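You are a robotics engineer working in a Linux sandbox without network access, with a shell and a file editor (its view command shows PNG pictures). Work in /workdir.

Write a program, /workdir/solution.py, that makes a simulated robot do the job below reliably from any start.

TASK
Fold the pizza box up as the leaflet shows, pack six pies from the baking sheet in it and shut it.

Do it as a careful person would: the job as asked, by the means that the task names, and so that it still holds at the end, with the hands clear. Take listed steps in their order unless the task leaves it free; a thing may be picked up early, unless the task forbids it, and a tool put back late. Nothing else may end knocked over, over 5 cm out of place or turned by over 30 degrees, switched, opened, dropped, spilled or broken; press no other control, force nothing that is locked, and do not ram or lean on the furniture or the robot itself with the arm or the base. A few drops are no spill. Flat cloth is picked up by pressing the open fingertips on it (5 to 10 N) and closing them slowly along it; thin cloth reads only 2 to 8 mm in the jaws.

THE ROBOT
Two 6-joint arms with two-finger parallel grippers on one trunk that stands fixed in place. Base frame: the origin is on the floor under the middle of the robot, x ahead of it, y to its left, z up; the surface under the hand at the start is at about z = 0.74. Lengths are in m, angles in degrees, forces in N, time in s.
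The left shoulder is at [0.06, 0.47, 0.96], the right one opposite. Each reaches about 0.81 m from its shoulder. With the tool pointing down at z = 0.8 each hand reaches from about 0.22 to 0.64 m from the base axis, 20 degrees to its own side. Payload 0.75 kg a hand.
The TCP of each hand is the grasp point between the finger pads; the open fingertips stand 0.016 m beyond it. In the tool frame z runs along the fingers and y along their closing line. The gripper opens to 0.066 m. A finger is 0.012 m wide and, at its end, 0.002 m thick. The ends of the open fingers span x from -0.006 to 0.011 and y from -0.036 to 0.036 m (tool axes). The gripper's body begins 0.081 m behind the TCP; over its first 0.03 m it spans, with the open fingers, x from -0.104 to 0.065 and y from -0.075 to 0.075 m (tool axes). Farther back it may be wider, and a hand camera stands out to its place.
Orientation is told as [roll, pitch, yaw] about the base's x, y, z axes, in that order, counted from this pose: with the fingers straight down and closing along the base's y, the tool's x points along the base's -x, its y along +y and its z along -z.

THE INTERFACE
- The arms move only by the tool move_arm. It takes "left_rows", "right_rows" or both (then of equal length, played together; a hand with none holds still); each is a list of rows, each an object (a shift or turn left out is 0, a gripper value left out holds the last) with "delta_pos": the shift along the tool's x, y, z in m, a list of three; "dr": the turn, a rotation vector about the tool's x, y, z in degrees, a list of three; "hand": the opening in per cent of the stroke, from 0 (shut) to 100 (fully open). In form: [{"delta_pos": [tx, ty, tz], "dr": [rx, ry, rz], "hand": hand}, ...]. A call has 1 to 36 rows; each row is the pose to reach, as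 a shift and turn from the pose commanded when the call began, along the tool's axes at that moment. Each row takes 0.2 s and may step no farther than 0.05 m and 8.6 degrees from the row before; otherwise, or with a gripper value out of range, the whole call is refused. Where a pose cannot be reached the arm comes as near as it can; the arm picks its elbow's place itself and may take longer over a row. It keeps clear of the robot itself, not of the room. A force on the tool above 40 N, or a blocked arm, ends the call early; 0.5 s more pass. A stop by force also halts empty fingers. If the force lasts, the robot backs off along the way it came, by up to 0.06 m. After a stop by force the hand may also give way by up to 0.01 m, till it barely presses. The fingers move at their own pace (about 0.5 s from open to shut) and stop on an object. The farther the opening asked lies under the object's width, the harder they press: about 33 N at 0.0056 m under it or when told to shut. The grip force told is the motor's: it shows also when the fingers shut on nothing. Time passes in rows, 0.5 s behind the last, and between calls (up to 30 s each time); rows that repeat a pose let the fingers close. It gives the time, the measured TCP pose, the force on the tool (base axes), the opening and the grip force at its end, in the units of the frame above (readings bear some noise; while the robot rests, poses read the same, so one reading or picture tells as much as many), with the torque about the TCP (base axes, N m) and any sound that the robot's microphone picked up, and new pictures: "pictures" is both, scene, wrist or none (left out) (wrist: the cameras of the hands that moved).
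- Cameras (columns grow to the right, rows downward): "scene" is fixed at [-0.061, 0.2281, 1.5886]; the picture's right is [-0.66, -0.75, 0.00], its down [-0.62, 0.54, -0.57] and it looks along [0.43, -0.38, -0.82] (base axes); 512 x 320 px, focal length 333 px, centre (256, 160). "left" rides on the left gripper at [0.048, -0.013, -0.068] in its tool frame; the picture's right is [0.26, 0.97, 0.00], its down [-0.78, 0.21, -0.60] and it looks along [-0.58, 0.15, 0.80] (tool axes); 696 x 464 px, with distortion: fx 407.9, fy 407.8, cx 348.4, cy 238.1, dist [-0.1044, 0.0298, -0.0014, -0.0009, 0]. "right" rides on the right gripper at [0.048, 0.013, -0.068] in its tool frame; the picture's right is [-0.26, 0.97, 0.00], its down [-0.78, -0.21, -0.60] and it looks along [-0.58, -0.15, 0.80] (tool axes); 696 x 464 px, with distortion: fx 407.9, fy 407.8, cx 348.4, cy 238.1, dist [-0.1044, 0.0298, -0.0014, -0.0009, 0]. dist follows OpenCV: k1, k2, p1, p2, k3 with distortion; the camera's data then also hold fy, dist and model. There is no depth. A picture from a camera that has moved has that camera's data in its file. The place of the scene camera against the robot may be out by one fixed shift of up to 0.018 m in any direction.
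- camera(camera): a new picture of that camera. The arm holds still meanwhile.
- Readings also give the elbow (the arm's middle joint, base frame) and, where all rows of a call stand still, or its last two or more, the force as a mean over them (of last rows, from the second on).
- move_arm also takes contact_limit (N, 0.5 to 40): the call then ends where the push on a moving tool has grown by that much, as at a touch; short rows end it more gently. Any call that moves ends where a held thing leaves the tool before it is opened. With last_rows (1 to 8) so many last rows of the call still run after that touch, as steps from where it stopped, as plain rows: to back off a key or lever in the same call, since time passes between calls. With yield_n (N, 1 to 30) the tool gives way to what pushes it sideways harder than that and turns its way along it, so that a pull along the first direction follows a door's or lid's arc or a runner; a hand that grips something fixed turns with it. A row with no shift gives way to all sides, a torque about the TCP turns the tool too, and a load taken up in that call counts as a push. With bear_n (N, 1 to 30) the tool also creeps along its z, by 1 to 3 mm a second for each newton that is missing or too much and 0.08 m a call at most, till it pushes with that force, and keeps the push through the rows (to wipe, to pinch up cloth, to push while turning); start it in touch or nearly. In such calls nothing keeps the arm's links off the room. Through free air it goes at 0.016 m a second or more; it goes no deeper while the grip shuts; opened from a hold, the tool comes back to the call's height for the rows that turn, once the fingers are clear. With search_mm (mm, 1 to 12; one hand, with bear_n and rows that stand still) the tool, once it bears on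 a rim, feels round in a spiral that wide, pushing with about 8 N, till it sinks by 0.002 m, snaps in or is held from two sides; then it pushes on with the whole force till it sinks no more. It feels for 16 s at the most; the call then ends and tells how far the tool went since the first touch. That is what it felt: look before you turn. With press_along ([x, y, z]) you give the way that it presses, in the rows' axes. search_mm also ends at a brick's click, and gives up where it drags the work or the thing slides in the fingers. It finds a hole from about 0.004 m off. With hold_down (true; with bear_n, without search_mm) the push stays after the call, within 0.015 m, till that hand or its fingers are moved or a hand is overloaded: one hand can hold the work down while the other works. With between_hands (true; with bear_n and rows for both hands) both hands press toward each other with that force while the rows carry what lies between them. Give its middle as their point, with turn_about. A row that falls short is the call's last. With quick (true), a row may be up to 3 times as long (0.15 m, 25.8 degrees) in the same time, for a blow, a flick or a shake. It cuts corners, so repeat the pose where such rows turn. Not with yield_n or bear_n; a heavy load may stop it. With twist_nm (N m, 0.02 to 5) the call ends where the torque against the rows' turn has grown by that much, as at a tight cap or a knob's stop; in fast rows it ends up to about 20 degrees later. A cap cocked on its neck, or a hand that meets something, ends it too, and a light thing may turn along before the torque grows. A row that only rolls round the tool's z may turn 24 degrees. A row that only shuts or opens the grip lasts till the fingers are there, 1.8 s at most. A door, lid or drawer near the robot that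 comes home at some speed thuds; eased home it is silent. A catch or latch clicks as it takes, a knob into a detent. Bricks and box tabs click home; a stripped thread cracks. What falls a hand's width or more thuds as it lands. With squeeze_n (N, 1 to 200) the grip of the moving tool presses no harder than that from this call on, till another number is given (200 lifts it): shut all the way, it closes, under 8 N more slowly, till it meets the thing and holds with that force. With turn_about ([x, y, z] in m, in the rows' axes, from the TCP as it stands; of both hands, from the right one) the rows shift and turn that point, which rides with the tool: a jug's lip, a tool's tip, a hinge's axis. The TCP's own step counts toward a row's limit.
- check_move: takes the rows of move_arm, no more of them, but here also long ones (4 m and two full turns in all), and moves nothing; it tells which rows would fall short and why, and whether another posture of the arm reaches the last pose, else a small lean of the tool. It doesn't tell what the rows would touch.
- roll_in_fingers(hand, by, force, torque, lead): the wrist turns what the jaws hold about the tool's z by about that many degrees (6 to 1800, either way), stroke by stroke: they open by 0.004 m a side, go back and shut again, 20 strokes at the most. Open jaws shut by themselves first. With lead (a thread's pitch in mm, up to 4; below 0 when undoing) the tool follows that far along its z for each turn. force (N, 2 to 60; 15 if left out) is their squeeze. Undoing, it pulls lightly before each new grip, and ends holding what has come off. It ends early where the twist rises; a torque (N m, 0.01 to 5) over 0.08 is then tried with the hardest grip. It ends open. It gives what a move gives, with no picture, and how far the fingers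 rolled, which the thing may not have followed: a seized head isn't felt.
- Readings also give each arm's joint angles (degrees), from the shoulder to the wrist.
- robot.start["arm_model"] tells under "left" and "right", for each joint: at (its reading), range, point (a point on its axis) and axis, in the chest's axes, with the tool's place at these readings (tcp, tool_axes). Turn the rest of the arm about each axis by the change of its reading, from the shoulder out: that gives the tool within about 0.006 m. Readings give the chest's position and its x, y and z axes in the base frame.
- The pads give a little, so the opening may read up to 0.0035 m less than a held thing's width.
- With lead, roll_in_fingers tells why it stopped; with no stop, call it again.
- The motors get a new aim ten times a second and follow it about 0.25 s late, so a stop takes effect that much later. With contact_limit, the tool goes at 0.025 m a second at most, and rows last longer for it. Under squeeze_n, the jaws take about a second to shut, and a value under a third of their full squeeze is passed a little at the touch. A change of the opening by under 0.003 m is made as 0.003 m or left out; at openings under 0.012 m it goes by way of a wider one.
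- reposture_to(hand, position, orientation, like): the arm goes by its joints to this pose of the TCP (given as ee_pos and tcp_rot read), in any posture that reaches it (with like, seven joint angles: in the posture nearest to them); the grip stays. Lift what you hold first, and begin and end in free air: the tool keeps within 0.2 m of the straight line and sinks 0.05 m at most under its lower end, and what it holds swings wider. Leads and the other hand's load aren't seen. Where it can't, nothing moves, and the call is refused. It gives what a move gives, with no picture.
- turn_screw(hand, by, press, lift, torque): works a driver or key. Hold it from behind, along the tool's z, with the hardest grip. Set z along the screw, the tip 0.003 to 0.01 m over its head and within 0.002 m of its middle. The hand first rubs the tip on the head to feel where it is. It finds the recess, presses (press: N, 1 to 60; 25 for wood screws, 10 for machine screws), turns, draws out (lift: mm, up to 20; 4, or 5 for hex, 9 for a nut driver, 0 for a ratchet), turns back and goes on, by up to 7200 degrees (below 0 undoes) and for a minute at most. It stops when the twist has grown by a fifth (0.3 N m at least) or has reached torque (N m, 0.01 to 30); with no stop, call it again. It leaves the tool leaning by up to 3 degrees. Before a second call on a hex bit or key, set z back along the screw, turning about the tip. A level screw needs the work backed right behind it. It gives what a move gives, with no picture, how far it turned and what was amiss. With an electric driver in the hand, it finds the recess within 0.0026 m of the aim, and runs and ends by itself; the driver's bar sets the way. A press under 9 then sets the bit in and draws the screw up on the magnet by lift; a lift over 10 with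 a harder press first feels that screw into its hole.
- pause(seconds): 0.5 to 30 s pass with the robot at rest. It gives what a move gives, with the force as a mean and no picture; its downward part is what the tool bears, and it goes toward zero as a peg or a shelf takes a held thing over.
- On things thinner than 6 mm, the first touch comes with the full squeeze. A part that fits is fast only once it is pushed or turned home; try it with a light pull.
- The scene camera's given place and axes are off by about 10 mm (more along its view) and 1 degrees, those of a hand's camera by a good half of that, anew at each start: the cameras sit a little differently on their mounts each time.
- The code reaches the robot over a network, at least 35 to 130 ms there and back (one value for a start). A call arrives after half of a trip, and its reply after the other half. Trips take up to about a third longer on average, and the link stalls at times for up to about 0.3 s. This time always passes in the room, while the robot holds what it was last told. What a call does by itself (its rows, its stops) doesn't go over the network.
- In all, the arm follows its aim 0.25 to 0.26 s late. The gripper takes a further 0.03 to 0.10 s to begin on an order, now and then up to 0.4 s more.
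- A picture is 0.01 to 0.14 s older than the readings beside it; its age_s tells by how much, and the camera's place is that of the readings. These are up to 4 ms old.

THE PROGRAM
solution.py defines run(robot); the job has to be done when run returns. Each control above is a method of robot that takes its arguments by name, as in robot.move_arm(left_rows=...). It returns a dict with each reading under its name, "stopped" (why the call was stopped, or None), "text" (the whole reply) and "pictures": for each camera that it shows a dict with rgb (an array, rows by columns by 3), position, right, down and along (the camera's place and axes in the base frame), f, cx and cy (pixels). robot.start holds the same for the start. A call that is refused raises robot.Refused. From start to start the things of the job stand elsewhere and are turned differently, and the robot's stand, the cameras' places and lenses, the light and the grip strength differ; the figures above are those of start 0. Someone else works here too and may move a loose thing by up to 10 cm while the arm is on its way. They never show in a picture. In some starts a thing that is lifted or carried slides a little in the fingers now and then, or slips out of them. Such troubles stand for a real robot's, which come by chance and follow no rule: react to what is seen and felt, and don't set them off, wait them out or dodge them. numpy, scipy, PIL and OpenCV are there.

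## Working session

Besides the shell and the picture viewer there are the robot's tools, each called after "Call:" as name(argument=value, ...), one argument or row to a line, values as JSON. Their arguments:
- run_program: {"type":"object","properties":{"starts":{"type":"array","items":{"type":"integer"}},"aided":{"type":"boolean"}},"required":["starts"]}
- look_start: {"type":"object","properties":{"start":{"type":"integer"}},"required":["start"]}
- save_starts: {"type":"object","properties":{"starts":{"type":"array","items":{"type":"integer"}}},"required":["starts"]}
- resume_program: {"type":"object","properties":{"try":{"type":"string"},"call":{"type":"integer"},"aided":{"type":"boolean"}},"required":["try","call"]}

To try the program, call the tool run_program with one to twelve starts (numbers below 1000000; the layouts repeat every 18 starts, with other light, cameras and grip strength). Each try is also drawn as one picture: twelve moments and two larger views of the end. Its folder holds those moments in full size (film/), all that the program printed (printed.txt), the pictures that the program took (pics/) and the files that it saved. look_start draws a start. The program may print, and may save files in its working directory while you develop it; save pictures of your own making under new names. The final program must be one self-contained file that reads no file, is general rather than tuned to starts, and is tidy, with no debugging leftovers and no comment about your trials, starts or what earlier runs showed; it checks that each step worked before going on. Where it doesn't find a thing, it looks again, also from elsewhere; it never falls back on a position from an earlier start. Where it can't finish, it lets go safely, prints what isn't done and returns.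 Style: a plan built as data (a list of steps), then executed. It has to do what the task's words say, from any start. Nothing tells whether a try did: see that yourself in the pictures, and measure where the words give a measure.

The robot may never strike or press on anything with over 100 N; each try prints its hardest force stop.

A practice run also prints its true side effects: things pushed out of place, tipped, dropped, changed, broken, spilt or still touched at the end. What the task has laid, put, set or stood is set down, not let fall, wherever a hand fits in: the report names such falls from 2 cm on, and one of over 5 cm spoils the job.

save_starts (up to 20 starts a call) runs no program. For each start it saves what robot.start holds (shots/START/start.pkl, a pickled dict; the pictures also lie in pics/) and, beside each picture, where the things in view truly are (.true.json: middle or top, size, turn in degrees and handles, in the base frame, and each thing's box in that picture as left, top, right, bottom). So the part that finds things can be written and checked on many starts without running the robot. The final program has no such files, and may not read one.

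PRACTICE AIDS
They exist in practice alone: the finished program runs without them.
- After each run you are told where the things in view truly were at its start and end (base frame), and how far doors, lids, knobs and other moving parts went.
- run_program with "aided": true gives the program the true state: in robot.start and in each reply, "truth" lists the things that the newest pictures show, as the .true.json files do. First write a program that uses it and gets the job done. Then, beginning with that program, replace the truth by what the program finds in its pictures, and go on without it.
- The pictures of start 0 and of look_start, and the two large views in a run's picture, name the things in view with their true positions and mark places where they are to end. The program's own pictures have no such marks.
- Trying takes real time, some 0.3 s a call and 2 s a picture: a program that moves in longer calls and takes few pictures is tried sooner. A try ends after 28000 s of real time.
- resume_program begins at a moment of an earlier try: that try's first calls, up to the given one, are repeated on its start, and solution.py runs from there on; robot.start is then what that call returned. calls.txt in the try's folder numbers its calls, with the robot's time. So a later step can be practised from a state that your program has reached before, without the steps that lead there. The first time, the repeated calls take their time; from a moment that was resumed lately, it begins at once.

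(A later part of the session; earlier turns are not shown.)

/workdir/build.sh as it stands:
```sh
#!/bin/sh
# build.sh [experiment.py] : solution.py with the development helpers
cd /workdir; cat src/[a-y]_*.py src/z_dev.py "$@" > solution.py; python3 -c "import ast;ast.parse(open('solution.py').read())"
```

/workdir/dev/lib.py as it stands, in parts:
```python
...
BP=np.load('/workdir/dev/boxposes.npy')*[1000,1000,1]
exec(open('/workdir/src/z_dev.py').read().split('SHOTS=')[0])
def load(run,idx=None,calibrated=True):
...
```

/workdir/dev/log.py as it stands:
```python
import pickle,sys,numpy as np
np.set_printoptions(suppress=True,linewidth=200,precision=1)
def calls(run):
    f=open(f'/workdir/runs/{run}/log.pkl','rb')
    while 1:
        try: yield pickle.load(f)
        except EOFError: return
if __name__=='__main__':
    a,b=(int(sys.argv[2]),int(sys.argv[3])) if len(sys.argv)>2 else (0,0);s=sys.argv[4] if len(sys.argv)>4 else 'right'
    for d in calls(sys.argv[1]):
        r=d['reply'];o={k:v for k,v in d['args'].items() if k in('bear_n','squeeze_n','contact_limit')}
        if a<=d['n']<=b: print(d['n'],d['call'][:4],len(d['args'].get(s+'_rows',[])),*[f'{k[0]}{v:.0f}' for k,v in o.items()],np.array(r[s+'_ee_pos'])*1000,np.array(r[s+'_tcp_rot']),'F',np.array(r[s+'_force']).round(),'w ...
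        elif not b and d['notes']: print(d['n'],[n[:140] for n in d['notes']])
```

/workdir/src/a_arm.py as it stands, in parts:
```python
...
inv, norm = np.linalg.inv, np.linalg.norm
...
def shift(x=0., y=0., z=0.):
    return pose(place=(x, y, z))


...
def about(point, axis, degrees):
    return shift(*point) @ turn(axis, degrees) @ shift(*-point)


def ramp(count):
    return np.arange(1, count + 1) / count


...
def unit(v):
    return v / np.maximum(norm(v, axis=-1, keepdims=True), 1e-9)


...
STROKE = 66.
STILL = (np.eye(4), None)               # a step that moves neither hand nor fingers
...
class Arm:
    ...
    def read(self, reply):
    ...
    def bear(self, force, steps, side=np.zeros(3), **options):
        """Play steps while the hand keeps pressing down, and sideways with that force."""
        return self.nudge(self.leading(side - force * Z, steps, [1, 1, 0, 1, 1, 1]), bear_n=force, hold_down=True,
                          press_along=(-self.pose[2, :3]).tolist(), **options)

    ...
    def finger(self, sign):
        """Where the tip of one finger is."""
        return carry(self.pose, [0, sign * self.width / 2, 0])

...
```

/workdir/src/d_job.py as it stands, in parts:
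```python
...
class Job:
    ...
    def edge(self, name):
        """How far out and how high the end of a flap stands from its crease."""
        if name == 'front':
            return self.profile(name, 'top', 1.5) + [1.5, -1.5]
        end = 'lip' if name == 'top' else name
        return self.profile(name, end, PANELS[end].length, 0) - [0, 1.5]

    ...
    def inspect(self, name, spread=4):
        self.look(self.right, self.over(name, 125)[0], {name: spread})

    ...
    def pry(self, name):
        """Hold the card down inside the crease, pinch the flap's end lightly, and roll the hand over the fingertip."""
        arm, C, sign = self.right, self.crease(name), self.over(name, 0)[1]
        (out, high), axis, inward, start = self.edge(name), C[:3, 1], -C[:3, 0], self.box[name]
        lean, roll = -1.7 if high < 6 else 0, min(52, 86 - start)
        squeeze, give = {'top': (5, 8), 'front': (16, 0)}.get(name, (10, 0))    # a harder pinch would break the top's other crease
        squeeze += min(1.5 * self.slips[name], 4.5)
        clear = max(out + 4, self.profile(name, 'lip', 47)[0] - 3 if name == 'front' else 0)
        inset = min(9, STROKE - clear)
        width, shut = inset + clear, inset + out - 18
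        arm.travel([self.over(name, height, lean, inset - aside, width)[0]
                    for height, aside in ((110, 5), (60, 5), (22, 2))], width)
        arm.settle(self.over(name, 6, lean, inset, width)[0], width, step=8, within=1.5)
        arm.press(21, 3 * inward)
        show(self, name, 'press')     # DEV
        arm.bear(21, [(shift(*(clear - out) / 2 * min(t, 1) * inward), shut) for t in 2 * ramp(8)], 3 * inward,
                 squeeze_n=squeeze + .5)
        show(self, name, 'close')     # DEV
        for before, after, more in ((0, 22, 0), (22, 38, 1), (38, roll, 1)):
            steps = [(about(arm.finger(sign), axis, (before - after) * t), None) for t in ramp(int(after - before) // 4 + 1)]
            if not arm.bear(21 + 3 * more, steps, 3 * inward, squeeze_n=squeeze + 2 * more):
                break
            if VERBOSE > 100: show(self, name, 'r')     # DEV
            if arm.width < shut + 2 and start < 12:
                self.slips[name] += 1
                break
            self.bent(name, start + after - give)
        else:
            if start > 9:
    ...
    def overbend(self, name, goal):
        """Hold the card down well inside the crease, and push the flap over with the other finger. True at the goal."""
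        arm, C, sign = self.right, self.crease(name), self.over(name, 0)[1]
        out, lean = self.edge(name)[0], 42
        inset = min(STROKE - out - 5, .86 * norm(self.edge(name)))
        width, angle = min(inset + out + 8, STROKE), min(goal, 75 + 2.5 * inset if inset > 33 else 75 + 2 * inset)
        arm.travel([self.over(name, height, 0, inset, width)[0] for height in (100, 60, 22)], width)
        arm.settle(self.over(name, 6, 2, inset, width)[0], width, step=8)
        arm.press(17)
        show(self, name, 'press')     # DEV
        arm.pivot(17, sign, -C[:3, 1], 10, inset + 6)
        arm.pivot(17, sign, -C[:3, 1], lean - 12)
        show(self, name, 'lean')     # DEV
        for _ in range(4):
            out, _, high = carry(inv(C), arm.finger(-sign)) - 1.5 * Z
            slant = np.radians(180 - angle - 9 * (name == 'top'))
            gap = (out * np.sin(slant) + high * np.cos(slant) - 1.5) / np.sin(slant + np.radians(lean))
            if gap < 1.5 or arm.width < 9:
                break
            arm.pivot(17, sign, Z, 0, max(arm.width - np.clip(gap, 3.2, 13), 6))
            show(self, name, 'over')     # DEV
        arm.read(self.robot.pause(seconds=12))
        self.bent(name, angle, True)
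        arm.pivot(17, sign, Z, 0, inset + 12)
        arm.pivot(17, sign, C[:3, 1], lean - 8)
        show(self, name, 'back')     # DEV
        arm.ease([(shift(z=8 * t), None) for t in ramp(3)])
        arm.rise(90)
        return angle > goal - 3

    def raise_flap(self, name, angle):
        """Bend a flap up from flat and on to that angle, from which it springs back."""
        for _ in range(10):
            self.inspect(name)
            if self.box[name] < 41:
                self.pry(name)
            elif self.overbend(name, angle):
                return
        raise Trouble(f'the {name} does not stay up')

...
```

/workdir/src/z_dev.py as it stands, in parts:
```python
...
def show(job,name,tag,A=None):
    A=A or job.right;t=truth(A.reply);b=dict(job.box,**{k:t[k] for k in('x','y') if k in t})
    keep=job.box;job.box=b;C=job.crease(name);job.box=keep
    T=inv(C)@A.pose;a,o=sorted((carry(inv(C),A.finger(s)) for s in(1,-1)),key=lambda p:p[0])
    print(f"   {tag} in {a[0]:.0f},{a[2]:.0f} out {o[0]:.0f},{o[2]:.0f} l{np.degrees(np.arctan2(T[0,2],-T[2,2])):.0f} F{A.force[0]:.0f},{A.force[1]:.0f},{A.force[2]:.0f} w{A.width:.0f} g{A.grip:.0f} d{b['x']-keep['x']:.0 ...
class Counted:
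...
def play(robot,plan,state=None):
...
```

```bash
cd /workdir; sed -n 43,75p runs/026_start0/printed.txt; sed -n 1,30p runs/044_start0/printed.txt; sed -n 50,75p runs/046_start0/printed.txt; sed -n 1,30p runs/019_start0/printed.txt
```

```text
== raise_flap flap 15 @ 204
 look9 sh0.70 ov0.99 at 388,-264,-1 err[ 1.7  1.2 -0.8  0. ] flap=1/0.2
   touch in -8,3 out 49,0 l-3 F-1,-0,13 w56 g0 d-2,-1,-0 t0 a0.2 
   span in -3,3 out 40,1 l-3 F4,-3,7 w44 g9 d-2,-2,-0 t0 a0.4 
   seat in -3,3 out 40,2 l-2 F-4,0,22 w44 g9 d-2,-2,-0 t0 a1.3 
   close in -3,3 out 40,2 l-2 F-3,-1,16 w43 g13 d-2,-2,-0 t0 a1.6 
   roll in -1,6 out 23,35 l50 F2,-0,18 w38 g18 d-2,-1,-0 t0 a53.1 
 look10 sh0.82 ov0.99 at 380,-264,-1 err[ 1.   1.7 -0.9  0.3] flap=23/21.8
== raise_flap far wing 15 @ 224
 look11 sh0.77 ov0.98 at 380,-265,-1 err[ 1.3  1.  -0.8  0.1] far wing=-3/0.3
   touch in -5,3 out 53,0 l-3 F-9,3,13 w58 g0 d-1,-1,-0 t0 a0.3 
   span in 2,3 out 46,1 l-3 F6,-0,8 w44 g5 d-0,-1,-0 t0 a0.6 
   seat in 2,3 out 46,2 l-1 F-3,1,21 w44 g5 d-0,-1,-0 t0 a2.1 
   close in 2,3 out 46,2 l-1 F-7,1,16 w44 g12 d-0,-1,-0 t0 a2.0 
   roll in 10,3 out 31,6 l9 F-4,1,16 w21 g3 d2,-3,1 t0 a0.0 
 look12 sh0.77 ov0.98 at 385,-266,-0 err[ 3.1  2.4 -0.3 -0. ] far wing=-11/0.0
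   touch in 1,5 out 59,4 l-2 F-3,1,2 w58 g0 d-3,-2,0 t0 a0.0 
   span in 9,3 out 52,2 l-1 F-2,1,14 w43 g2 d-3,-2,0 t0 a0.0 
   seat in 9,3 out 53,3 l-0 F-6,2,21 w43 g4 d-3,-2,0 t0 a0.0 
   close in 17,3 out 39,3 l0 F-6,1,20 w22 g7 d-0,-3,1 t0 a-0.0 
   roll in 17,3 out 39,3 l0 F-6,1,20 w22 g7 d-0,-3,1 t0 a-0.0 
 look13 sh0.79 ov0.99 at 387,-268,0 err[ 3.1  1.4 -0.5 -0.5] far wing=-10/0.0
   touch in -4,3 out 53,0 l-3 F-10,2,12 w57 g0 d-3,-1,1 t0 a0.0 
   span in 3,3 out 47,1 l-3 F6,-1,8 w44 g4 d-2,-2,1 t0 a0.5 
   seat in 4,3 out 47,2 l-1 F-2,1,21 w44 g5 d-2,-2,1 t0 a2.0 
   close in 4,3 out 47,2 l-1 F-5,0,14 w43 g11 d-2,-2,1 t0 a2.2 
   roll in 9,3 out 36,7 l9 F-5,2,16 w28 g3 d-0,-2,1 t0 a0.0 
 look14 sh0.74 ov0.98 at 387,-270,1 err[ 1.   0.9 -0.8 -0.1] far wing=-2/0.1
   touch in -4,5 out 54,2 l-2 F-3,0,2 w58 g0 d-1,-1,0 t0 a0.1 
   span in 3,3 out 46,2 l-2 F2,-0,10 w42 g1 d-1,-1,0 t0 a0.1 
   seat in 4,3 out 46,2 l-1 F-2,0,20 w43 g3 d-1,-1,0 t0 a0.1 
   close in 4,3 out 45,2 l-1 F-3,0,16 w41 g13 d-1,-1,0 t0 a0.0 
   roll in 8,3 out 32,4 l3 F-8,2,21 w24 g4 d2,-2,0 t0 a0.0 
== watch lip @ 148
== raise_flap top 74 @ 148
 look0 sh0.52 ov0.97 at 391,-274,-5 err[ 1.9  4.  -0.6  0.7] top=2/0.1
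   press in -5,3 out 59,0 l-2 F7,10,21 w65 g0 d-2,-5,-1 a0.2 lip=0.2 
   close in -5,3 out 58,0 l-2 F9,12,21 w64 g6 d-2,-5,-1 a0.5 lip=0.2 
   r in -5,3 out 53,23 l19 F2,4,27 w62 g7 d-2,-5,-1 a13.5 lip=13.3 
   r in -6,3 out 44,37 l34 F-1,3,31 w60 g6 d-2,-5,-1 a29.4 lip=15.0 
   r in -6,3 out 33,47 l48 F-6,-0,29 w58 g5 d-2,-5,-1 a44.5 lip=14.7 
   roll in -6,3 out 33,47 l48 F-6,-0,29 w58 g5 d-2,-5,-1 a44.5 lip=14.7 
 look1 sh0.55 ov0.97 at 387,-270,-7 err[0.4 4.2 0.9 0.1] top=20/16.1
   press in -8,3 out 57,2 l-1 F4,6,19 w65 g0 d-1,-5,-0 a16.1 lip=-1.4 
   close in -8,3 out 56,2 l-0 F8,12,21 w63 g5 d-1,-5,-0 a16.1 lip=-1.0 
   r in -8,3 out 49,24 l21 F1,3,28 w61 g12 d-1,-5,-0 a33.8 lip=7.9 
   r in -8,3 out 39,37 l36 F-2,0,32 w58 g5 d-1,-5,-0 a47.5 lip=13.1 
   r in -8,3 out 27,45 l50 F-5,-3,30 w55 g5 d-1,-5,-0 a63.6 lip=13.0 
   roll in -8,3 out 27,45 l50 F-4,1,28 w55 g6 d-1,-5,-0 a63.9 lip=13.0 
 look2 sh0.57 ov0.97 at 385,-265,-9 err[ 0.2  3.4  1.2 -0.3] top=33/34.1
   press in -7,3 out 57,5 l2 F5,7,20 w64 g0 d-1,-8,0 a27.8 lip=-1.3 
   # 188 stopped in row 3 (right hand): the held thing left the tool; the commanded pose is now the measured one
   lean in 5,13 out 25,18 l14 F-4,-3,1 w21 g1 d-3,-17,0 t1 a61.1 lip=11.8  the held thing left the tool;
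   # 189 stopped in row 5 (right hand): the held thing left the tool; the commanded pose is now the measured one
   over in 2,3 out 10,5 l12 F-2,-2,1 w8 g1 d-5,-19,0 a79.6 lip=12.2  the held thing left the tool;
   back in 4,10 out 29,0 l-22 F-3,-5,26 w27 g0 d-6,-22,1 a45.0 lip=3.9 
 look3 sh0.48 ov0.98 at 380,-282,-8 err[ 1.4  4.9 -0.3 -0.2] top=51/44.7
   press in -22,3 out 44,5 l2 F4,4,20 w65 g0 d-1,-5,0 a44.7 lip=3.6 
   lean in -22,4 out 2,24 l40 F-4,0,22 w32 g0 d-1,-5,0 a104.1 lip=10.7 
   over in -21,4 out -7,15 l41 F-1,3,18 w17 g2 d-1,-5,0 a123.5 lip=10.3 
   back in -21,3 out 17,9 l8 F-2,1,23 w38 g0 d-1,-5,0 a75.1 lip=4.4 
 look4 sh0.52 ov0.95 at 378,-292,-8 err[ 1.7  1.6 -0.5  0.2] top=74/70.0
   press in -45,3 out 20,5 l2 F2,2,18 w65 g0 d-2,-2,-0 a70.0 lip=3.9 
== raise_flap top 72 @ 279
 look12 sh0.63 ov0.97 at 417,-271,3 err[-1.7  4.6  2.5  0.2] top=0/0.1
   press in -3,3 out 62,1 l-2 F-2,0,19 w66 g0 d2,-5,-0 a0.2 top=0.2 lip=0.1 
   close in -3,3 out 59,1 l-2 F2,5,22 w62 g7 d2,-5,-0 a0.4 top=0.4 lip=0.1 
   roll in -4,3 out 33,28 l35 F-4,-3,23 w44 g0 d2,-4,-0 a0.4 top=0.4 lip=-0.2 
 look13 sh0.59 ov0.98 at 419,-269,3 err[-0.6  3.7  0.7  0.2] top=1/0.4
   press in -6,3 out 60,-0 l-2 F0,3,21 w66 g0 d1,-4,-0 a0.4 top=0.4 lip=-0.2 
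   close in -6,3 out 58,-0 l-2 F5,8,23 w64 g4 d1,-4,-0 a0.4 top=0.4 lip=-0.2 
   roll in -4,3 out 34,46 l48 F-4,-1,27 w58 g5 d1,-5,-0 a44.6 top=44.6 lip=14.5 
 look14 sh0.59 ov0.98 at 419,-261,1 err[-0.3  4.6  0.7  0.4] top=15/15.9
   press in -5,3 out 61,3 l0 F1,3,20 w66 g0 d0,-5,-0 a15.9 top=15.9 lip=-1.4 
   close in -4,3 out 56,2 l-0 F3,6,21 w61 g4 d0,-5,-0 a15.8 top=15.8 lip=-1.3 
   roll in 3,4 out 34,43 l51 F-6,-1,29 w50 g5 d0,-5,-0 a54.5 top=54.5 lip=13.4 
   # 331 stopped in row 4 (right hand): the force on the to
 look15 sh0.68 ov0.97 at 416,-256,1 err[-0.5  4.   1.5  0.3] top=27/27.7
   press in -6,3 out 54,2 l-1 F8,11,22 w60 g0 d-1,-4,1 a27.7 top=27.7 lip=-0.7 
   close in -6,3 out 50,2 l-1 F7,10,22 w56 g7 d-1,-4,1 a27.7 top=27.7 lip=-0.6 
   roll in -7,3 out 17,32 l50 F-6,-4,29 w38 g0 d-1,-4,1 a91.1 top=91.1 lip=10.3 
 look16 sh0.67 ov0.97 at 413,-255,0 err[ 2.2  2.  -0.9  0. ] top=51/52.2
   press in -25,3 out 41,5 l2 F6,7,18 w66 g0 d-2,-2,-0 a52.2 top=52.2 lip=0.4 
   lean in -25,4 out -1,24 l40 F-5,-2,22 w32 g0 d-2,-2,-0 a108.9 top=108.9 lip=7.8 
   over in -23,4 out -9,15 l41 F1,2,18 w18 g2 d-2,-2,-0 a129.3 top=129.3 lip=7.5 
   back in -22,3 out 15,8 l8 F-2,-0,23 w37 g0 d-2,-2,-0 a79.7 top=79.7 lip=2.1 
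 look17 sh0.71 ov0.96 at 411,-264,0 err[ 2.2  2.3 -0.8  0.4] top=75/73.2
== inspect front @ 368
 look18 sh0.66 ov0.99 at 411,-264,1 err[ 1.6  1.7 -1.   0.7] front=3/0.8
== survey @ 0
calibration [2.  0.6 0.9 1.  1.3 2.  0.5 1.1 1.1 1.3 0.9 1.2 1. ] [  -0.2   -0.1    0.1    1.7   -0.7    1.7    0.2    0.    -0.    -0.     0.3   -0.    -0.2    0.     0.2   -0.5    0.5    0.2   -0.     0.2    0.    -0.3   -0.    -0.   369.4 -274.4   -1.8  739.9]
== raise_flap far side 70 @ 29
 look13 sh0.65 ov0.98 at 370,-273,-2 err[1.7 4.1 0.1 0.2] far side=-2/0.0
   bear in -1,3 out 63,0 l-3 F-12,-5,27 w64 g0 d-2,-4,-0 t0 a0.0 
   close in 3,3 out 51,2 l-2 F-1,-1,18 w48 g19 d2,-3,-0 t0 a0.5 
   roll in 2,4 out 17,17 l40 F-11,-4,30 w20 g0 d8,-5,1 t0 a8.5 
   open in 1,4 out 25,23 l39 F4,4,6 w31 g0 d6,-7,1 t0 a8.5 
 look14 sh0.72 ov0.98 at 372,-278,-1 err[ 0.9  4.6 -1.2  0.1] far side=9/8.5
   bear in -3,3 out 61,0 l-3 F-15,-5,28 w64 g0 d-1,-5,-0 t0 a8.5 
   close in 2,3 out 51,2 l-2 F-1,-1,20 w48 g19 d2,-5,-0 t0 a9.2 
   roll in 1,4 out 37,36 l42 F-8,-4,35 w48 g19 d2,-5,-0 t0 a52.8 
   open in 3,7 out 43,44 l43 F2,2,0 w54 g0 d3,-4,-0 t0 a25.2 stopped in row 2 (right hand): the force
 look15 sh0.73 ov0.99 at 376,-278,-1 err[ 1.4  4.2 -1.3  0.3] far side=27/25.2
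   bear in -0,3 out 64,1 l-3 F-12,-5,28 w64 g0 d-1,-4,-0 t0 a25.2 
   shut in 2,12 out 5,12 l-1 F8,3,13 w3 g10 d3,-4,-0 t0 a82.2 
   lean in -2,5 out -0,7 l43 F-4,1,18 w3 g9 d3,-4,-0 t0 a127.4 
   held in -3,5 out -1,7 l44 F-2,1,16 w3 g10 d4,-4,-0 t0 a128.1 
   open in -9,4 out 7,1 l-8 F-1,-0,10 w17 g0 d-4,-8,-0 t0 a75.9 
 look16 sh0.71 ov0.99 at 359,-281,2 err[ 1.6  3.5 -0.6  0.6] far side=77/75.9
== move_box 382 -290 @ 60
 look17 sh0.75 ov0.99 at 380,-287,1 err[ 2.4  3.9 -0.   0.8] far side=77/75.5
== raise_flap near side 70 @ 67
 look18 sh0.65 ov1.00 at 379,-286,1 err[ 0.9  4.8 -0.3  0.6] near side=-2/0.0
   bear in -7,16 out 59,12 l-4 F0,0,2 w66 g0 d-1,-5,-1 t0 a0.0 
   close in 10,12 out 34,10 l-4 F-3,-2,1 w24 g0 d-1,-5,-1 t0 a0.0 
   roll in 8,4 out 29,5 l4 F1,1,6 w22 g0 d-1,-4,-1 t0 a-0.0 stopped in row 5 (right hand): the force
   open in 6,4 out 39,6 l4 F2,-1,13 w34 g0 d2,-5,-1 t0 a-0.0 
 look19 sh0.66 ov1.00 at 382,-287,0 err[ 0.9  4.  -1.1  0.2] near side=-3/0.0
   bear in -8,14 out 58,10 l-3 F0,0,2 w66 g0 d-1,-4,-0 t0 a0.0 
```

```bash
cd /workdir; python3 dev/log.py 054_start0 438 452; grep -n "def pry" -A42 runs/026_start0/solution.py
```

```text
438 move 1 s200 [ 547.1 -527.5  866.8] [ -2.8  -1.1 -83.9] F [ 8. -1. -0.] w65.9 g0 
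439 move 6 [ 542.6 -531.   777.2] [ -2.7  -1.5 -84.8] F [1. 0. 2.] w56.9 g0 
440 move 3 [ 539.7 -529.5  762.6] [ -2.6  -1.2 -84.6] F [ 1. -0.  1.] w56.9 g0 
441 move 1 [ 539.3 -529.5  761.3] [ -2.7  -1.1 -84.3] F [-1.  0.  3.] w56.9 g0 
442 move 4 b5 [ 538.7 -528.3  758. ] [ -2.8  -0.8 -84.2] F [-1. -0. 13.] w56.9 g0 
443 move 4 b10 [ 538.2 -528.3  758. ] [ -2.9  -0.8 -84.2] F [ 6. -1. 10.] w56.2 g0 
444 move 4 b16 [ 538.3 -528.4  757.9] [ -2.8  -0.9 -84.2] F [10. -1. 17.] w56.2 g0 
445 move 4 b21 [ 537.8 -528.5  757.8] [ -2.9  -0.9 -84.2] F [ 9.  0. 19.] w55.4 g0 
446 move 8 b21 s10 [ 536.8 -528.6  757.9] [ -3.1  -0.9 -84.2] F [14. -1. 22.] w53.6 g10 
447 move 6 b21 s10 [ 521.8 -526.8  762.3] [ 17.6  -0.5 -83.7] F [-10.   2.  34.] w34.9 g1 
448 move 6 s200 [ 540.3 -527.3  776.5] [ 18.6  -0.5 -84. ] F [-4. -0. -1.] w65.9 g0 
449 move 5 [ 540.4 -524.6  869.5] [ 17.9  -0.3 -83.9] F [ 1.  0. -4.] w65.9 g0 
450 repo 0 [ 541.9 -529.7  874.6] [ -1.4  -1.1 -84.6] F [-8.  1. -1.] w65.9 g0 
451 move 1 s200 [ 542.2 -529.6  874.2] [ -1.9  -1.1 -84.6] F [-6.  1. -0.] w65.9 g0 
452 move 6 [ 540.6 -529.4  777.3] [ -2.6  -1.  -84.4] F [1. 0. 2.] w56.2 g0 
721:    def pry(self, name, roll=52.):
722-        """Pinch the flap between its edge and its crease, and roll the hand over the fingertip in the crease."""
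723-        arm, C, sign = self.right, self.crease(name), self.over(name, 0)[1]
724-        (out, high), axis, start = self.edge(name), C[:3, 1], self.box[name]
725-        span = out - 1.4 - .06 * high
726-        self.straddle(name, -3 if high < 8 else -1)
727-        arm.bear(5, [(shift(*-4 * C[:3, 0]), span)] * 4)
728-        show(self, name, 'span')     # DEV
729-        arm.bear(11, [(about(arm.finger(-sign), axis, -1), None)] * 4)
730-        arm.bear(17, [STILL] * 4)
731-        show(self, name, 'seat')     # DEV
732-        arm.bear(17, [(shift(), 20)] * 5, squeeze_n=14)
733-        show(self, name, 'close')     # DEV
734-        marks = [0, 4, 10, 17, 24, 32, 42, roll]
735-        for before, after in zip(marks, marks[1:]):
736-            if arm.width < span - 9 or arm.grip < 3:
737-                break
738-            self.bent(name, start + before + 2)
739-            arm.bear(17, [(about(arm.finger(sign), axis, (before - after) * t), None) for t in ramp(3)],
740-                     squeeze_n=min(16 + before / 3, 21))
741-        else:
742-            self.bent(name, start + roll)
743-        show(self, name, 'roll')     # DEV
744-        away, width = unit(arm.finger(-sign) - arm.finger(sign)), arm.width
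745-        arm.nudge([(shift(*away * 8 * t + Z * 4), width + 12 * t) for t in ramp(3)], squeeze_n=200)
746-        arm.rise(80)
747-
748-    def stand(self, name):
749-        """Shut the jaws on a slanting flap so that it stands up between them, and lean it over to set its crease."""
750-        arm, C = self.right, self.crease(name)
751-        self.straddle(name, 0)
752-        arm.press(15)
753-        while arm.width > 6:
754-            width, step = arm.width, min(arm.width, 14)
755-            arm.bear(15, [(shift(*-C[:3, 0] * step * t / 2), width - step * t) for t in ramp(4)], squeeze_n=200)
756-            if arm.width > width - step / 2:
757-                break
758-        show(self, name, 'shut')     # DEV
759-        if arm.width < 8:
760-            tips = arm.pose[:3, 3]
761-            arm.bear(12, [(about(tips, C[:3, 1], -48 * t), 0) for t in ramp(12)])
762-            arm.read(self.robot.pause(seconds=15))
763-            show(self, name, 'held')     # DEV
```

```bash
cd /workdir; python3 - <<'E'
s=open('/workdir/src/d_job.py').read()
old=s[s.index("        arm.bear(21, [(shift(*(clear - out)"):s.index("        for before, after, more in")]
new='''        arm.bear(21, [(shift(*(clear - out) / 2 * min(t, 1) * inward), shut) for t in 2 * ramp(8)], 3 * inward, squeeze_n=5.5)
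        show(self, name, 'close')     # DEV
        if high < 6:        # bring the outer fingertip down to the table, where it has the whole edge to hold
            dip = np.degrees(((arm.finger(-sign) - arm.finger(sign))[2] + 3.3) / arm.width)
            arm.bear(21, [(about(arm.finger(sign), axis, max(dip, 0)), None)] * 3, 3 * inward, squeeze_n=4)
            show(self, name, 'dip')     # DEV
        arm.bear(21, [STILL] * 3, 3 * inward, squeeze_n=squeeze + .5)
        show(self, name, 'pinch')     # DEV
'''
s=s.replace(old,new)
s=s.replace("for _ in range(10):\n            self.inspect(name)","for _ in range(7):\n            self.inspect(name)")
open('/workdir/src/d_job.py','w').write(s)
s=open('/workdir/src/z_dev.py').read()
s=s.replace("in {a[0]:.0f},{a[2]:.0f} out {o[0]:.0f},{o[2]:.0f}","in {a[0]:.0f},{a[2]:.1f} out {o[0]:.0f},{o[2]:.1f}")
open('/workdir/src/z_dev.py','w').write(s)
E
cat > exp/e1.py <<'E'
def run(robot):
    global VERBOSE,QUIET
    VERBOSE=101
    play(robot,[('raise_flap','far wing',168),('raise_flap','near wing',168),('raise_flap','flap',168),('inspect','flap'),(known,)],'/workdir/runs/054_start0/state436.pkl')
E
./build.sh exp/e1.py
```

```text
(no output)
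```

Call:
resume_program(
  try="054_start0",
  call=436,
  aided=true,
)

```text
start 0: the program ran to its end; ended at 1152 s after 107 calls; force stops 1, the hardest at 40 N; side effects: none; picture: runs/055_start0/film.png
truly, at the start (base frame, m): pizza box middle [0.368, -0.277, 0.741], turned 178.0 degrees; pie middle [0.316, 0.184, 0.755], turned -74.0 degrees; pizza box inside top [0.368, -0.279, 0.743], turned 178.0 degrees; pie middle [0.413, 0.118, 0.755], turned 138.0 degrees; pie middle [0.479, 0.215, 0.755], turned -148.0 degrees; pie middle [0.331, 0.102, 0.755], turned 175.0 degrees; pie middle [0.494, 0.134, 0.755], turned 101.0 degrees; pie middle [0.397, 0.2, 0.755], turned -111.0 degrees; baking sheet middle [0.405, 0.159, 0.744], turned 101.0 degrees; pizza box front wall middle [0.373, -0.145, 0.741], turned to -0.0 degrees (shut 90.0, open 0.0); pizza box wall top middle [0.374, -0.116, 0.741], turned to -0.0 degrees (shut 90.0, open 0.0); pizza box right front ear middle [0.246, -0.14, 0.741], turned to -0.0 degrees (shut 90.0, open 0.0); pizza box inner wall middle [0.375, -0.088, 0.741], turned to 0.0 degrees (shut 90.0, open 0.0); pizza box right side middle [0.241, -0.273, 0.741], turned to 0.0 degrees (shut 90.0, open 0.0); pizza box left front ear middle [0.5, -0.149, 0.741], turned to -0.0 degrees (shut 90.0, open 0.0); pizza box left side middle [0.495, -0.281, 0.741], turned to 0.0 degrees (shut 90.0, open 0.0)
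truly, at the end (base frame, m): pizza box middle [0.405, -0.255, 0.742], turned -180.0 degrees; pie middle [0.316, 0.184, 0.755], turned -74.0 degrees; pizza box inside top [0.405, -0.257, 0.743], turned -180.0 degrees; pie middle [0.413, 0.118, 0.755], turned 138.0 degrees; pie middle [0.479, 0.215, 0.755], turned -148.0 degrees; pie middle [0.331, 0.102, 0.755], turned 175.0 degrees; pie middle [0.494, 0.134, 0.755], turned 101.0 degrees; pie middle [0.397, 0.2, 0.755], turned -111.0 degrees; pizza box left lid wing middle [0.501, -0.517, 0.762], turned to 93.2 degrees (shut 90.0, open 0.0); pizza box lid middle [0.406, -0.514, 0.741], turned to 0.0 degrees (shut 90.0, open 0.0); pizza box left back ear middle [0.479, -0.367, 0.766], turned to 71.6 degrees (shut 90.0, open 0.0); pizza box lid flap middle [0.406, -0.637, 0.742], turned to 0.4 degrees (shut 90.0, open 0.0); pizza box back wall middle [0.405, -0.387, 0.742], turned to -0.0 degrees (shut 90.0, open 0.0); pizza box right lid wing middle [0.288, -0.518, 0.742], turned to 0.9 degrees (shut 90.0, open 0.0); pizza box right back ear middle [0.33, -0.37, 0.767], turned to 65.3 degrees (shut 90.0, open 0.0); pizza box left side middle [0.506, -0.255, 0.767], turned to 91.5 degrees (shut 90.0, open 0.0)
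truly, parts that move: pizza box front wall turns from 90 (shut) to 0 (open) degrees: -0 at the start, -0 to 89.5 on the way, 89.5 at the end; pizza box wall top turns from 90 (shut) to 0 (open) degrees: -0 at the start, -0 to 81.3 on the way, 81.3 at the end; pizza box right front ear turns from 90 (shut) to 0 (open) degrees: -0 at the start, -0 to -0 on the way, -0 at the end; pizza box inner wall turns from 90 (shut) to 0 (open) degrees: 0 at the start, 0 to 97.8 on the way, 97.8 at the end; pizza box right side turns from 90 (shut) to 0 (open) degrees: 0 at the start, 0 to 91 on the way, 91 at the end; pizza box left front ear turns from 90 (shut) to 0 (open) degrees: -0 at the start, -0 to -0 on the way, -0 at the end; pizza box left side turns from 90 (shut) to 0 (open) degrees: 0 at the start, 0 to 91.5 on the way, 91.5 at the end; pizza box left back ear turns from 90 (shut) to 0 (open) degrees: 71.8 at the start, 71.6 to 71.8 on the way, 71.6 at the end
1,-1 a2.6 
   roll in -9,3.1 out 25,13.6 l17 F-6,1,33 w36 g0 d-1,-1,-1 a2.6 
   free in -5,11.3 out 58,31.9 l18 F-3,-0,-1 w66 g0 d-2,-1,-1 a2.6 
 look3 sh0.83 ov0.98 at 410,-272,2 err[ 1.4  0.6 -0.5  0. ] far wing=0/2.6
   press in -11,3.0 out 44,0.8 l-2 F7,0,20 w56 g0 d-1,-1,-0 a2.6 
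   close in -12,2.9 out 43,0.6 l-2 F14,-2,20 w55 g7 d-1,-1,-0 a2.6 
   dip in -12,3.0 out 43,0.2 l-3 F4,-0,20 w55 g6 d-2,-1,-0 a2.0 
   pinch in -11,3.1 out 42,0.3 l-3 F-0,-0,24 w53 g15 d-2,-1,-0 a1.9 
   r in -10,3.2 out 38,19.5 l18 F2,1,28 w52 g13 d-2,-1,-0 a29.0 
   r in -1,3.6 out 26,21.2 l32 F2,3,23 w33 g0 d-9,0,-1 a10.3 
   roll in -1,3.6 out 26,21.2 l32 F2,3,23 w33 g0 d-9,0,-1 a10.3 
   free in -2,5.5 out 53,41.2 l33 F2,-1,-2 w66 g0 d-8,-1,-1 a10.3 
 look4 sh0.81 ov0.99 at 401,-272,1 err[-1.2  1.2 -0.9  0.4] far wing=9/10.3
   press in -12,3.0 out 43,2.6 l-0 F8,-1,23 w55 g0 d1,-1,-0 a10.3 
   close in -12,3.1 out 42,2.6 l-1 F14,-1,20 w54 g6 d1,-1,-0 a10.4 
   pinch in -12,3.1 out 42,2.6 l-1 F7,-1,21 w54 g13 d1,-1,-0 a10.4 
   r in -12,3.3 out 36,21.5 l21 F4,1,28 w51 g12 d1,-1,-0 a38.1 
   r in -0,4.3 out 32,27.3 l36 F5,3,26 w40 g16 d-9,-0,-0 a44.8 
   r in -1,4.2 out 25,34.5 l50 F-2,4,36 w40 g16 d-9,-0,-0 a58.7 
   roll in -1,4.5 out 24,34.6 l50 F4,4,29 w39 g16 d-9,-0,-0 a59.0 
   free in -3,4.0 out 40,53.6 l49 F-0,1,-4 w66 g0 d-7,-0,-1 a32.3 
 look5 sh0.82 ov0.99 at 413,-257,3 err[-0.6  1.6 -1.3  0.2] far wing=33/31.9
   press in -13,3.1 out 35,2.5 l-1 F6,0,18 w48 g0 d-0,-2,-0 a31.9 
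   close in -12,3.2 out 35,2.5 l-1 F12,-0,20 w47 g4 d-1,-1,-0 a32.5 
   pinch in -12,2.8 out 24,1.8 l-2 F0,1,29 w36 g9 d-1,-1,-0 a51.9 
   r in -12,3.2 out 15,12.6 l19 F-6,2,27 w28 g3 d-1,-1,-0 a82.5 
   r in -12,3.7 out 10,18.8 l35 F-1,4,21 w27 g0 d-1,-1,-0 a98.1 
   # 524 stopped in row 4 (right hand): the force on the tool passed its limit at 40 N (the readings are from 
   roll in -12,4.4 out 9,23.2 l43 F-3,0,5 w28 g0 d-0,-2,-0 a100.4  the force on the tool passed 
   free in -14,5.7 out 35,48.9 l41 F-1,-1,-4 w66 g0 d-5,2,-2 a52.0 
 look6 sh0.81 ov0.99 at 406,-254,1 err[-2.1  0.9 -0.9  0.2] far wing=51/52.0
   press in -36,3.1 out 29,5.4 l2 F3,1,17 w65 g0 d2,-1,-0 a52.0 
   lean in -35,3.6 out -6,29.3 l41 F-9,4,32 w39 g0 d1,-1,-0 a111.5 
   over in -35,3.7 out -15,20.6 l41 F2,4,22 w26 g0 d0,-1,-1 a128.6 
   over in -33,4.1 out -23,12.4 l41 F5,3,22 w13 g0 d0,-1,-1 a156.0 
   back in -34,3.1 out 10,9.4 l8 F0,1,25 w44 g0 d0,-1,-1 a93.2 
TROUBLE the far wing does not stay up
== end @ 543
```

```bash
cd /workdir; head -24 runs/055_start0/printed.txt
```

```text
== raise_flap far wing 168 @ 436
 look0 sh0.86 ov0.99 at 412,-272,3 err[ 0.2  1.4 -0.5 -0.1] far wing=0/0.1
   press in -12,3.2 out 43,1.1 l-2 F6,-0,19 w55 g0 d-0,-1,-1 a0.1 
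   close in -12,3.2 out 42,0.8 l-2 F11,-0,19 w54 g6 d-0,-1,-1 a0.0 
   dip in -12,3.2 out 43,0.7 l-3 F0,-0,22 w55 g7 d-0,-1,-1 a-0.0 
   pinch in -12,3.1 out 43,0.6 l-3 F1,0,24 w54 g13 d-0,-1,-1 a-0.0 
   r in -12,3.0 out 22,13.4 l17 F-9,3,33 w35 g0 d-0,-1,-1 a0.1 
   roll in -12,3.0 out 22,13.4 l17 F-9,3,33 w35 g0 d-0,-1,-1 a0.1 
   free in -6,14.3 out 57,35.0 l18 F-2,0,-2 w66 g0 d-1,-1,-1 a0.1 
 look1 sh0.82 ov0.99 at 411,-271,3 err[ 0.4  1.6 -0.6  0.7] far wing=0/0.1
   press in -9,3.0 out 45,1.1 l-2 F10,-0,19 w55 g0 d-0,-2,-1 a0.1 
   close in -9,3.0 out 43,1.0 l-2 F13,-1,21 w53 g4 d-0,-2,-1 a0.1 
   dip in -9,3.3 out 43,0.5 l-3 F4,0,20 w53 g4 d-1,-2,-1 a0.0 
   pinch in -8,2.9 out 43,0.1 l-3 F6,-0,26 w52 g10 d-1,-2,-1 a0.0 
   r in -8,3.0 out 28,14.0 l17 F-6,2,32 w37 g0 d-1,-2,-1 a0.5 
   r in -9,3.3 out 19,20.4 l32 F-5,3,28 w32 g0 d-1,-2,-1 a0.5 
   roll in -9,3.3 out 19,20.4 l32 F-5,3,28 w32 g0 d-1,-2,-1 a0.5 
   free in -6,6.8 out 50,42.9 l33 F-0,0,-1 w66 g0 d-0,-3,-1 a0.5 
 look2 sh0.85 ov0.99 at 411,-272,3 err[ 0.   1.8 -0.8  0.7] far wing=1/0.5
   press in -11,3.0 out 45,1.0 l-2 F14,-2,20 w55 g0 d-0,-2,-1 a0.5 
   close in -11,3.0 out 42,1.0 l-2 F12,-1,21 w53 g7 d-0,-2,-1 a0.7 
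   dip in -11,3.2 out 42,0.2 l-3 F-1,-0,21 w53 g1 d-1,-1,-1 a0.0 
   pinch in -9,2.8 out 41,0.1 l-3 F7,-1,27 w50 g12 d-1,-1,-1 a0.0 
   r in -9,3.1 out 25,13.6 l17 F-6,1,33 w36 g0 d-1,-1,-1 a2.6 
```

```bash
cd /workdir; python3 - <<'E'
s=open('/workdir/src/d_job.py').read()
s=s.replace("{'top': (5, 8), 'front': (16, 0)}.get(name, (10, 0))    # a harder pinch would break the top's other crease",
"(5, 8) if name == 'top' else (15, 0)    # a harder pinch would break the top's other crease\n        drag = inward * (3 if name in ('top', 'front') else 5 + 6 * abs(inward[:2] @ unit(C[:2, 3] - arm.points[0, :2])))")
s=s.replace("arm.bear(21, [STILL] * 3, 3 * inward, squeeze_n=squeeze + .5)","arm.bear(21, [STILL] * 3, drag, squeeze_n=squeeze + .5)")
s=s.replace("steps, 3 * inward, squeeze_n=squeeze + 2 * more)","steps, drag, squeeze_n=squeeze + (2 if name == 'top' else -1) * more)")
s=s.replace("        width, angle = min(inset + out + 8, STROKE), min(goal, 75 + 2.5 * inset if inset > 33 else 75 + 2 * inset)\n",
"        width = min(inset + out + 8, STROKE)\n        angle = min(goal, 221 - np.degrees(np.arccos(inset / norm(self.edge(name)) / 2 ** .5)))     # till its end nears that finger\n")
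s=s.replace("return angle > goal - 3","return angle > goal - 6")
open('/workdir/src/d_job.py','w').write(s)
E
./build.sh exp/e1.py
```

```text
(no output)
```

Call:
resume_program(
  try="054_start0",
  call=436,
  aided=true,
)

```text
start 0: the program ran to its end; ended at 1292 s after 173 calls; force stops 9, the hardest at 52 N; side effects: none; picture: runs/056_start0/film.png
truly, at the start (base frame, m): pizza box middle [0.368, -0.277, 0.741], turned 178.0 degrees; pie middle [0.316, 0.184, 0.755], turned -74.0 degrees; pizza box inside top [0.368, -0.279, 0.743], turned 178.0 degrees; pie middle [0.413, 0.118, 0.755], turned 138.0 degrees; pie middle [0.479, 0.215, 0.755], turned -148.0 degrees; pie middle [0.331, 0.102, 0.755], turned 175.0 degrees; pie middle [0.494, 0.134, 0.755], turned 101.0 degrees; pie middle [0.397, 0.2, 0.755], turned -111.0 degrees; baking sheet middle [0.405, 0.159, 0.744], turned 101.0 degrees; pizza box front wall middle [0.373, -0.145, 0.741], turned to -0.0 degrees (shut 90.0, open 0.0); pizza box wall top middle [0.374, -0.116, 0.741], turned to -0.0 degrees (shut 90.0, open 0.0); pizza box right front ear middle [0.246, -0.14, 0.741], turned to -0.0 degrees (shut 90.0, open 0.0); pizza box inner wall middle [0.375, -0.088, 0.741], turned to 0.0 degrees (shut 90.0, open 0.0); pizza box right side middle [0.241, -0.273, 0.741], turned to 0.0 degrees (shut 90.0, open 0.0); pizza box left front ear middle [0.5, -0.149, 0.741], turned to -0.0 degrees (shut 90.0, open 0.0); pizza box left side middle [0.495, -0.281, 0.741], turned to 0.0 degrees (shut 90.0, open 0.0)
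truly, at the end (base frame, m): pizza box middle [0.395, -0.237, 0.742], turned -167.0 degrees; pie middle [0.316, 0.184, 0.755], turned -74.0 degrees; pizza box inside top [0.396, -0.238, 0.743], turned -167.0 degrees; pie middle [0.413, 0.118, 0.755], turned 138.0 degrees; pie middle [0.479, 0.215, 0.755], turned -148.0 degrees; pie middle [0.331, 0.102, 0.755], turned 175.0 degrees; pie middle [0.494, 0.134, 0.755], turned 101.0 degrees; pie middle [0.397, 0.2, 0.755], turned -111.0 degrees; pizza box right lid wing middle [0.363, -0.514, 0.762], turned to 93.2 degrees (shut 90.0, open 0.0); pizza box lid middle [0.456, -0.489, 0.741], turned to 0.0 degrees (shut 90.0, open 0.0); pizza box right back ear middle [0.349, -0.366, 0.767], turned to 65.2 degrees (shut 90.0, open 0.0); pizza box lid flap middle [0.484, -0.608, 0.742], turned to 0.1 degrees (shut 90.0, open 0.0); pizza box back wall middle [0.426, -0.365, 0.742], turned to -0.0 degrees (shut 90.0, open 0.0); pizza box left lid wing middle [0.57, -0.465, 0.747], turned to 15.6 degrees (shut 90.0, open 0.0); pizza box left back ear middle [0.493, -0.329, 0.766], turned to 71.6 degrees (shut 90.0, open 0.0); pizza box right side middle [0.297, -0.26, 0.767], turned to 90.9 degrees (shut 90.0, open 0.0)
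truly, parts that move: pizza box front wall turns from 90 (shut) to 0 (open) degrees: -0 at the start, -0 to 89.5 on the way, 89.5 at the end; pizza box wall top turns from 90 (shut) to 0 (open) degrees: -0 at the start, -0 to 81.3 on the way, 81.3 at the end; pizza box right front ear turns from 90 (shut) to 0 (open) degrees: -0 at the start, -0 to -0 on the way, -0 at the end; pizza box inner wall turns from 90 (shut) to 0 (open) degrees: 0 at the start, 0 to 97.8 on the way, 97.8 at the end; pizza box right side turns from 90 (shut) to 0 (open) degrees: 0 at the start, 0 to 90.9 on the way, 90.9 at the end; pizza box left front ear turns from 90 (shut) to 0 (open) degrees: -0 at the start, -0 to -0 on the way, -0 at the end; pizza box left side turns from 90 (shut) to 0 (open) degrees: 0 at the start, 0 to 91.5 on the way, 91.5 at the end; pizza box left back ear turns from 90 (shut) to 0 (open) degrees: 71.8 at the start, 71.6 to 71.8 on the way, 71.6 at the end
4 F4,-1,-5 w66 g0 d-0,1,0 a21.9 
 look7 sh0.71 ov0.96 at 390,-230,11 err[ 2.8 -1.9 -2.1  0.1] near wing=18/21.9
   press in -11,2.6 out 41,2.2 l-0 F-6,-0,27 w53 g0 d-3,2,-0 a21.9 
   close in -11,2.8 out 37,2.4 l-0 F-7,0,20 w48 g6 d-3,2,-0 a22.2 
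   # 560 stopped in row 3 (right hand): the force on the tool passed its limit at 49 N (the readings are from 
   pinch in -13,3.0 out 39,2.2 l-1 F3,-0,1 w52 g1 d-1,2,-0 a21.9  the force on the tool passed 
   # 561 stopped in row 4 (right hand): the force on the tool passed its limit at 48 N (the readings are from 
   roll in -11,3.1 out 36,6.7 l4 F1,-1,5 w47 g0 d-1,2,-0 a23.8  the force on the tool passed 
   free in -13,13.1 out 53,17.9 l4 F4,-0,-5 w66 g0 d-1,2,-0 a21.9 
 look8 sh0.80 ov0.96 at 392,-227,11 err[ 2.9  0.5 -1.3  0.4] near wing=23/21.9
   press in -17,2.8 out 36,1.5 l-1 F-5,1,25 w53 g0 d-3,-1,-0 a21.1 
   close in -17,2.9 out 36,1.9 l-1 F-7,0,20 w52 g6 d-3,-1,-0 a21.5 
   # 574 stopped in row 3 (right hand): the force on the tool passed its limit at 41 N (the readings are from 
   pinch in -18,3.2 out 38,1.7 l-2 F3,0,2 w55 g0 d0,-1,1 a20.7  the force on the tool passed 
   # 575 stopped in row 4 (right hand): the force on the tool passed its limit at 46 N (the readings are from 
   roll in -16,3.3 out 35,6.5 l4 F0,1,6 w51 g0 d0,-1,1 a25.8  the force on the tool passed 
   free in -16,11.8 out 50,15.7 l3 F5,0,-5 w66 g0 d0,-1,1 a21.8 
 look9 sh0.69 ov0.97 at 395,-226,12 err[ 3.2  1.5 -0.6 -0.3] near wing=22/21.8
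   press in -14,2.8 out 38,2.4 l-0 F-7,1,24 w52 g0 d-3,-2,0 a21.8 
   close in -14,2.5 out 36,2.3 l-0 F-9,1,23 w50 g7 d-3,-2,0 a22.0 
   pinch in -13,2.5 out 36,1.5 l-1 F-18,0,31 w49 g15 d1,-1,0 a20.9 
   r in -13,3.3 out 30,19.2 l20 F-12,-1,27 w46 g13 d2,-1,0 a48.6 
   r in -12,3.9 out 22,28.1 l36 F-12,-3,28 w41 g10 d2,-1,0 a67.2 
   r in -6,4.3 out 17,31.8 l50 F-14,-3,26 w36 g12 d3,0,0 a74.1 
   roll in -7,4.2 out 16,31.8 l50 F-12,-3,27 w36 g12 d3,0,0 a74.3 
   free in -7,8.5 out 33,60.8 l52 F6,0,-6 w66 g0 d-6,2,1 a42.3 
 look10 sh0.88 ov0.97 at 390,-236,13 err[ 0.5  1.6 -0.8  0.4] near wing=43/42.0
   press in -30,3.1 out 35,5.2 l2 F-2,-1,20 w65 g0 d-0,-2,-0 a42.0 
   lean in -31,4.2 out -5,27.3 l42 F0,-2,22 w35 g0 d-1,-3,-0 a111.3 
   over in -28,3.7 out -12,18.0 l42 F-10,-2,21 w21 g0 d-1,-3,-0 a128.2 
   over in -26,4.0 out -19,10.4 l43 F-14,-2,21 w9 g4 d-1,-3,-0 a155.9 
   back in -28,2.8 out 11,8.4 l8 F-9,-2,22 w39 g0 d4,-1,-0 a93.2 
TROUBLE the near wing does not stay up
== end @ 609
```

```bash
cd /workdir; head -50 runs/056_start0/printed.txt
```

```text
== raise_flap far wing 168 @ 436
 look0 sh0.88 ov0.99 at 412,-272,3 err[ 0.1  1.5 -0.6 -0.1] far wing=0/0.1
   press in -11,3.2 out 44,1.1 l-2 F11,-1,21 w55 g0 d-0,-1,0 a0.1 
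   close in -11,3.0 out 43,1.0 l-2 F15,-1,20 w54 g5 d-0,-1,0 a0.3 
   dip in -11,3.1 out 42,0.2 l-3 F-1,2,21 w53 g2 d-1,-1,-1 a-0.0 
   pinch in -6,3.2 out 40,0.3 l-4 F12,1,19 w46 g8 d-4,-0,-1 a0.0 
   r in -4,3.3 out 35,15.0 l17 F10,2,27 w41 g15 d-6,1,-2 a20.5 
   r in -4,3.3 out 24,20.0 l30 F10,-0,23 w33 g0 d-10,-0,-2 a4.4 
   roll in -4,3.3 out 24,20.0 l30 F10,-0,23 w33 g0 d-10,-0,-2 a4.4 
   free in 5,9.7 out 61,45.8 l33 F-0,0,-0 w66 g0 d-10,-0,-2 a4.4 
 look1 sh0.89 ov0.99 at 402,-271,2 err[ 0.3  1.1 -0.7  0.6] far wing=2/4.4
   press in -11,3.0 out 44,0.8 l-2 F11,-1,20 w55 g0 d-0,-1,-1 a4.4 
   close in -11,2.8 out 42,0.6 l-2 F13,-0,20 w53 g3 d-0,-1,-1 a4.5 
   dip in -10,2.8 out 43,-0.0 l-3 F-0,1,21 w53 g3 d-1,-1,-1 a3.7 
   pinch in -6,3.5 out 37,0.6 l-4 F14,0,16 w42 g6 d-3,1,-2 a4.5 
   r in -6,3.5 out 32,14.5 l16 F7,1,28 w39 g15 d-6,2,-3 a24.7 
   r in -8,4.0 out 25,24.0 l31 F8,3,24 w39 g16 d-8,2,-3 a39.4 
   # 466 stopped in row 4 (right hand): the force on the tool passed its limit at 49 N (the readings are from 
   roll in -10,5.6 out 19,30.4 l40 F-4,0,8 w38 g12 d-6,2,-3 a49.2  the force on the tool passed 
   free in -14,5.6 out 38,46.9 l39 F1,-1,-3 w66 g0 d-7,3,-4 a21.8 
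 look2 sh0.82 ov0.99 at 394,-268,-1 err[-1.4 -0.  -1.3  1. ] far wing=22/21.8
   press in -12,3.1 out 41,3.3 l0 F3,1,21 w52 g0 d1,0,-1 a21.8 
   close in -12,3.2 out 39,3.2 l0 F8,0,22 w50 g3 d1,0,-1 a21.8 
   pinch in -11,2.9 out 34,2.0 l-1 F12,0,17 w46 g14 d-4,1,-1 a21.1 
   r in -5,3.8 out 29,16.9 l21 F9,1,19 w37 g16 d-6,2,-2 a43.8 
   r in -2,4.1 out 28,25.2 l35 F3,4,28 w37 g15 d-14,0,-1 a59.1 
   r in -3,4.0 out 21,31.6 l49 F-1,6,34 w36 g14 d-14,0,-1 a72.8 
   roll in -3,4.1 out 21,31.7 l49 F3,6,30 w36 g13 d-14,0,-1 a73.2 
   free in -8,9.9 out 34,60.7 l50 F-1,-1,-6 w66 g0 d1,-4,-2 t1 a41.6 
   # 487 heard: thud
 look3 sh0.73 ov0.98 at 395,-218,11 err[ 2.1  1.8 -0.8  0.5] far wing=60/41.2
   press in -34,3.1 out 32,4.7 l1 F9,2,17 w66 g0 d-6,0,-2 a2.3 
   lean in -34,3.6 out -3,30.3 l40 F-5,3,27 w41 g0 d-6,0,-2 a15.2 
   over in -35,3.8 out -15,20.3 l39 F4,5,18 w26 g0 d-6,0,-2 a15.2 
   over in -35,4.1 out -26,11.2 l40 F5,5,19 w11 g0 d-6,0,-2 a15.2 
   over in -34,3.8 out -30,7.3 l40 F2,5,22 w5 g0 d-6,0,-2 a15.2 
   back in -35,3.0 out 13,8.7 l7 F-1,2,23 w48 g0 d-7,0,-2 a14.8 
== raise_flap near wing 168 @ 504
 look4 sh0.71 ov0.97 at 388,-217,9 err[ 0.4  0.6 -0.9  0.5] near wing=-2/1.2
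   press in -9,2.6 out 46,0.8 l-2 F-2,0,24 w55 g0 d-0,-1,-0 a1.2 
   close in -9,2.9 out 42,1.3 l-2 F-4,-1,20 w51 g4 d-0,-1,-0 a1.4 
   dip in -8,2.9 out 42,0.1 l-3 F-1,-0,29 w50 g11 d-0,-1,-0 a0.0 
   pinch in -7,2.8 out 42,-0.0 l-3 F-14,-1,34 w49 g13 d-0,-1,-0 a0.0 
   r in -5,3.0 out 39,16.8 l17 F-13,-1,32 w46 g14 d5,-1,-0 a23.1 
   r in -3,3.6 out 33,27.4 l33 F-9,-4,29 w43 g12 d5,-1,-0 a39.4 
   r in 1,4.3 out 28,33.3 l47 F-14,-4,24 w40 g13 d5,-1,-0 a50.3 
   roll in 1,4.3 out 28,33.3 l47 F-14,-4,24 w40 g13 d5,-1,-0 a50.3 
   free in -2,7.7 out 41,58.1 l50 F4,0,-5 w66 g0 d-6,4,-0 a20.6 
 look5 sh0.73 ov0.97 at 384,-230,10 err[ 2.5 -0.7 -1.9  0.3] near wing=19/20.6
   press in -11,2.5 out 41,2.1 l-0 F-5,0,25 w53 g0 d-2,1,-0 a20.6 
```

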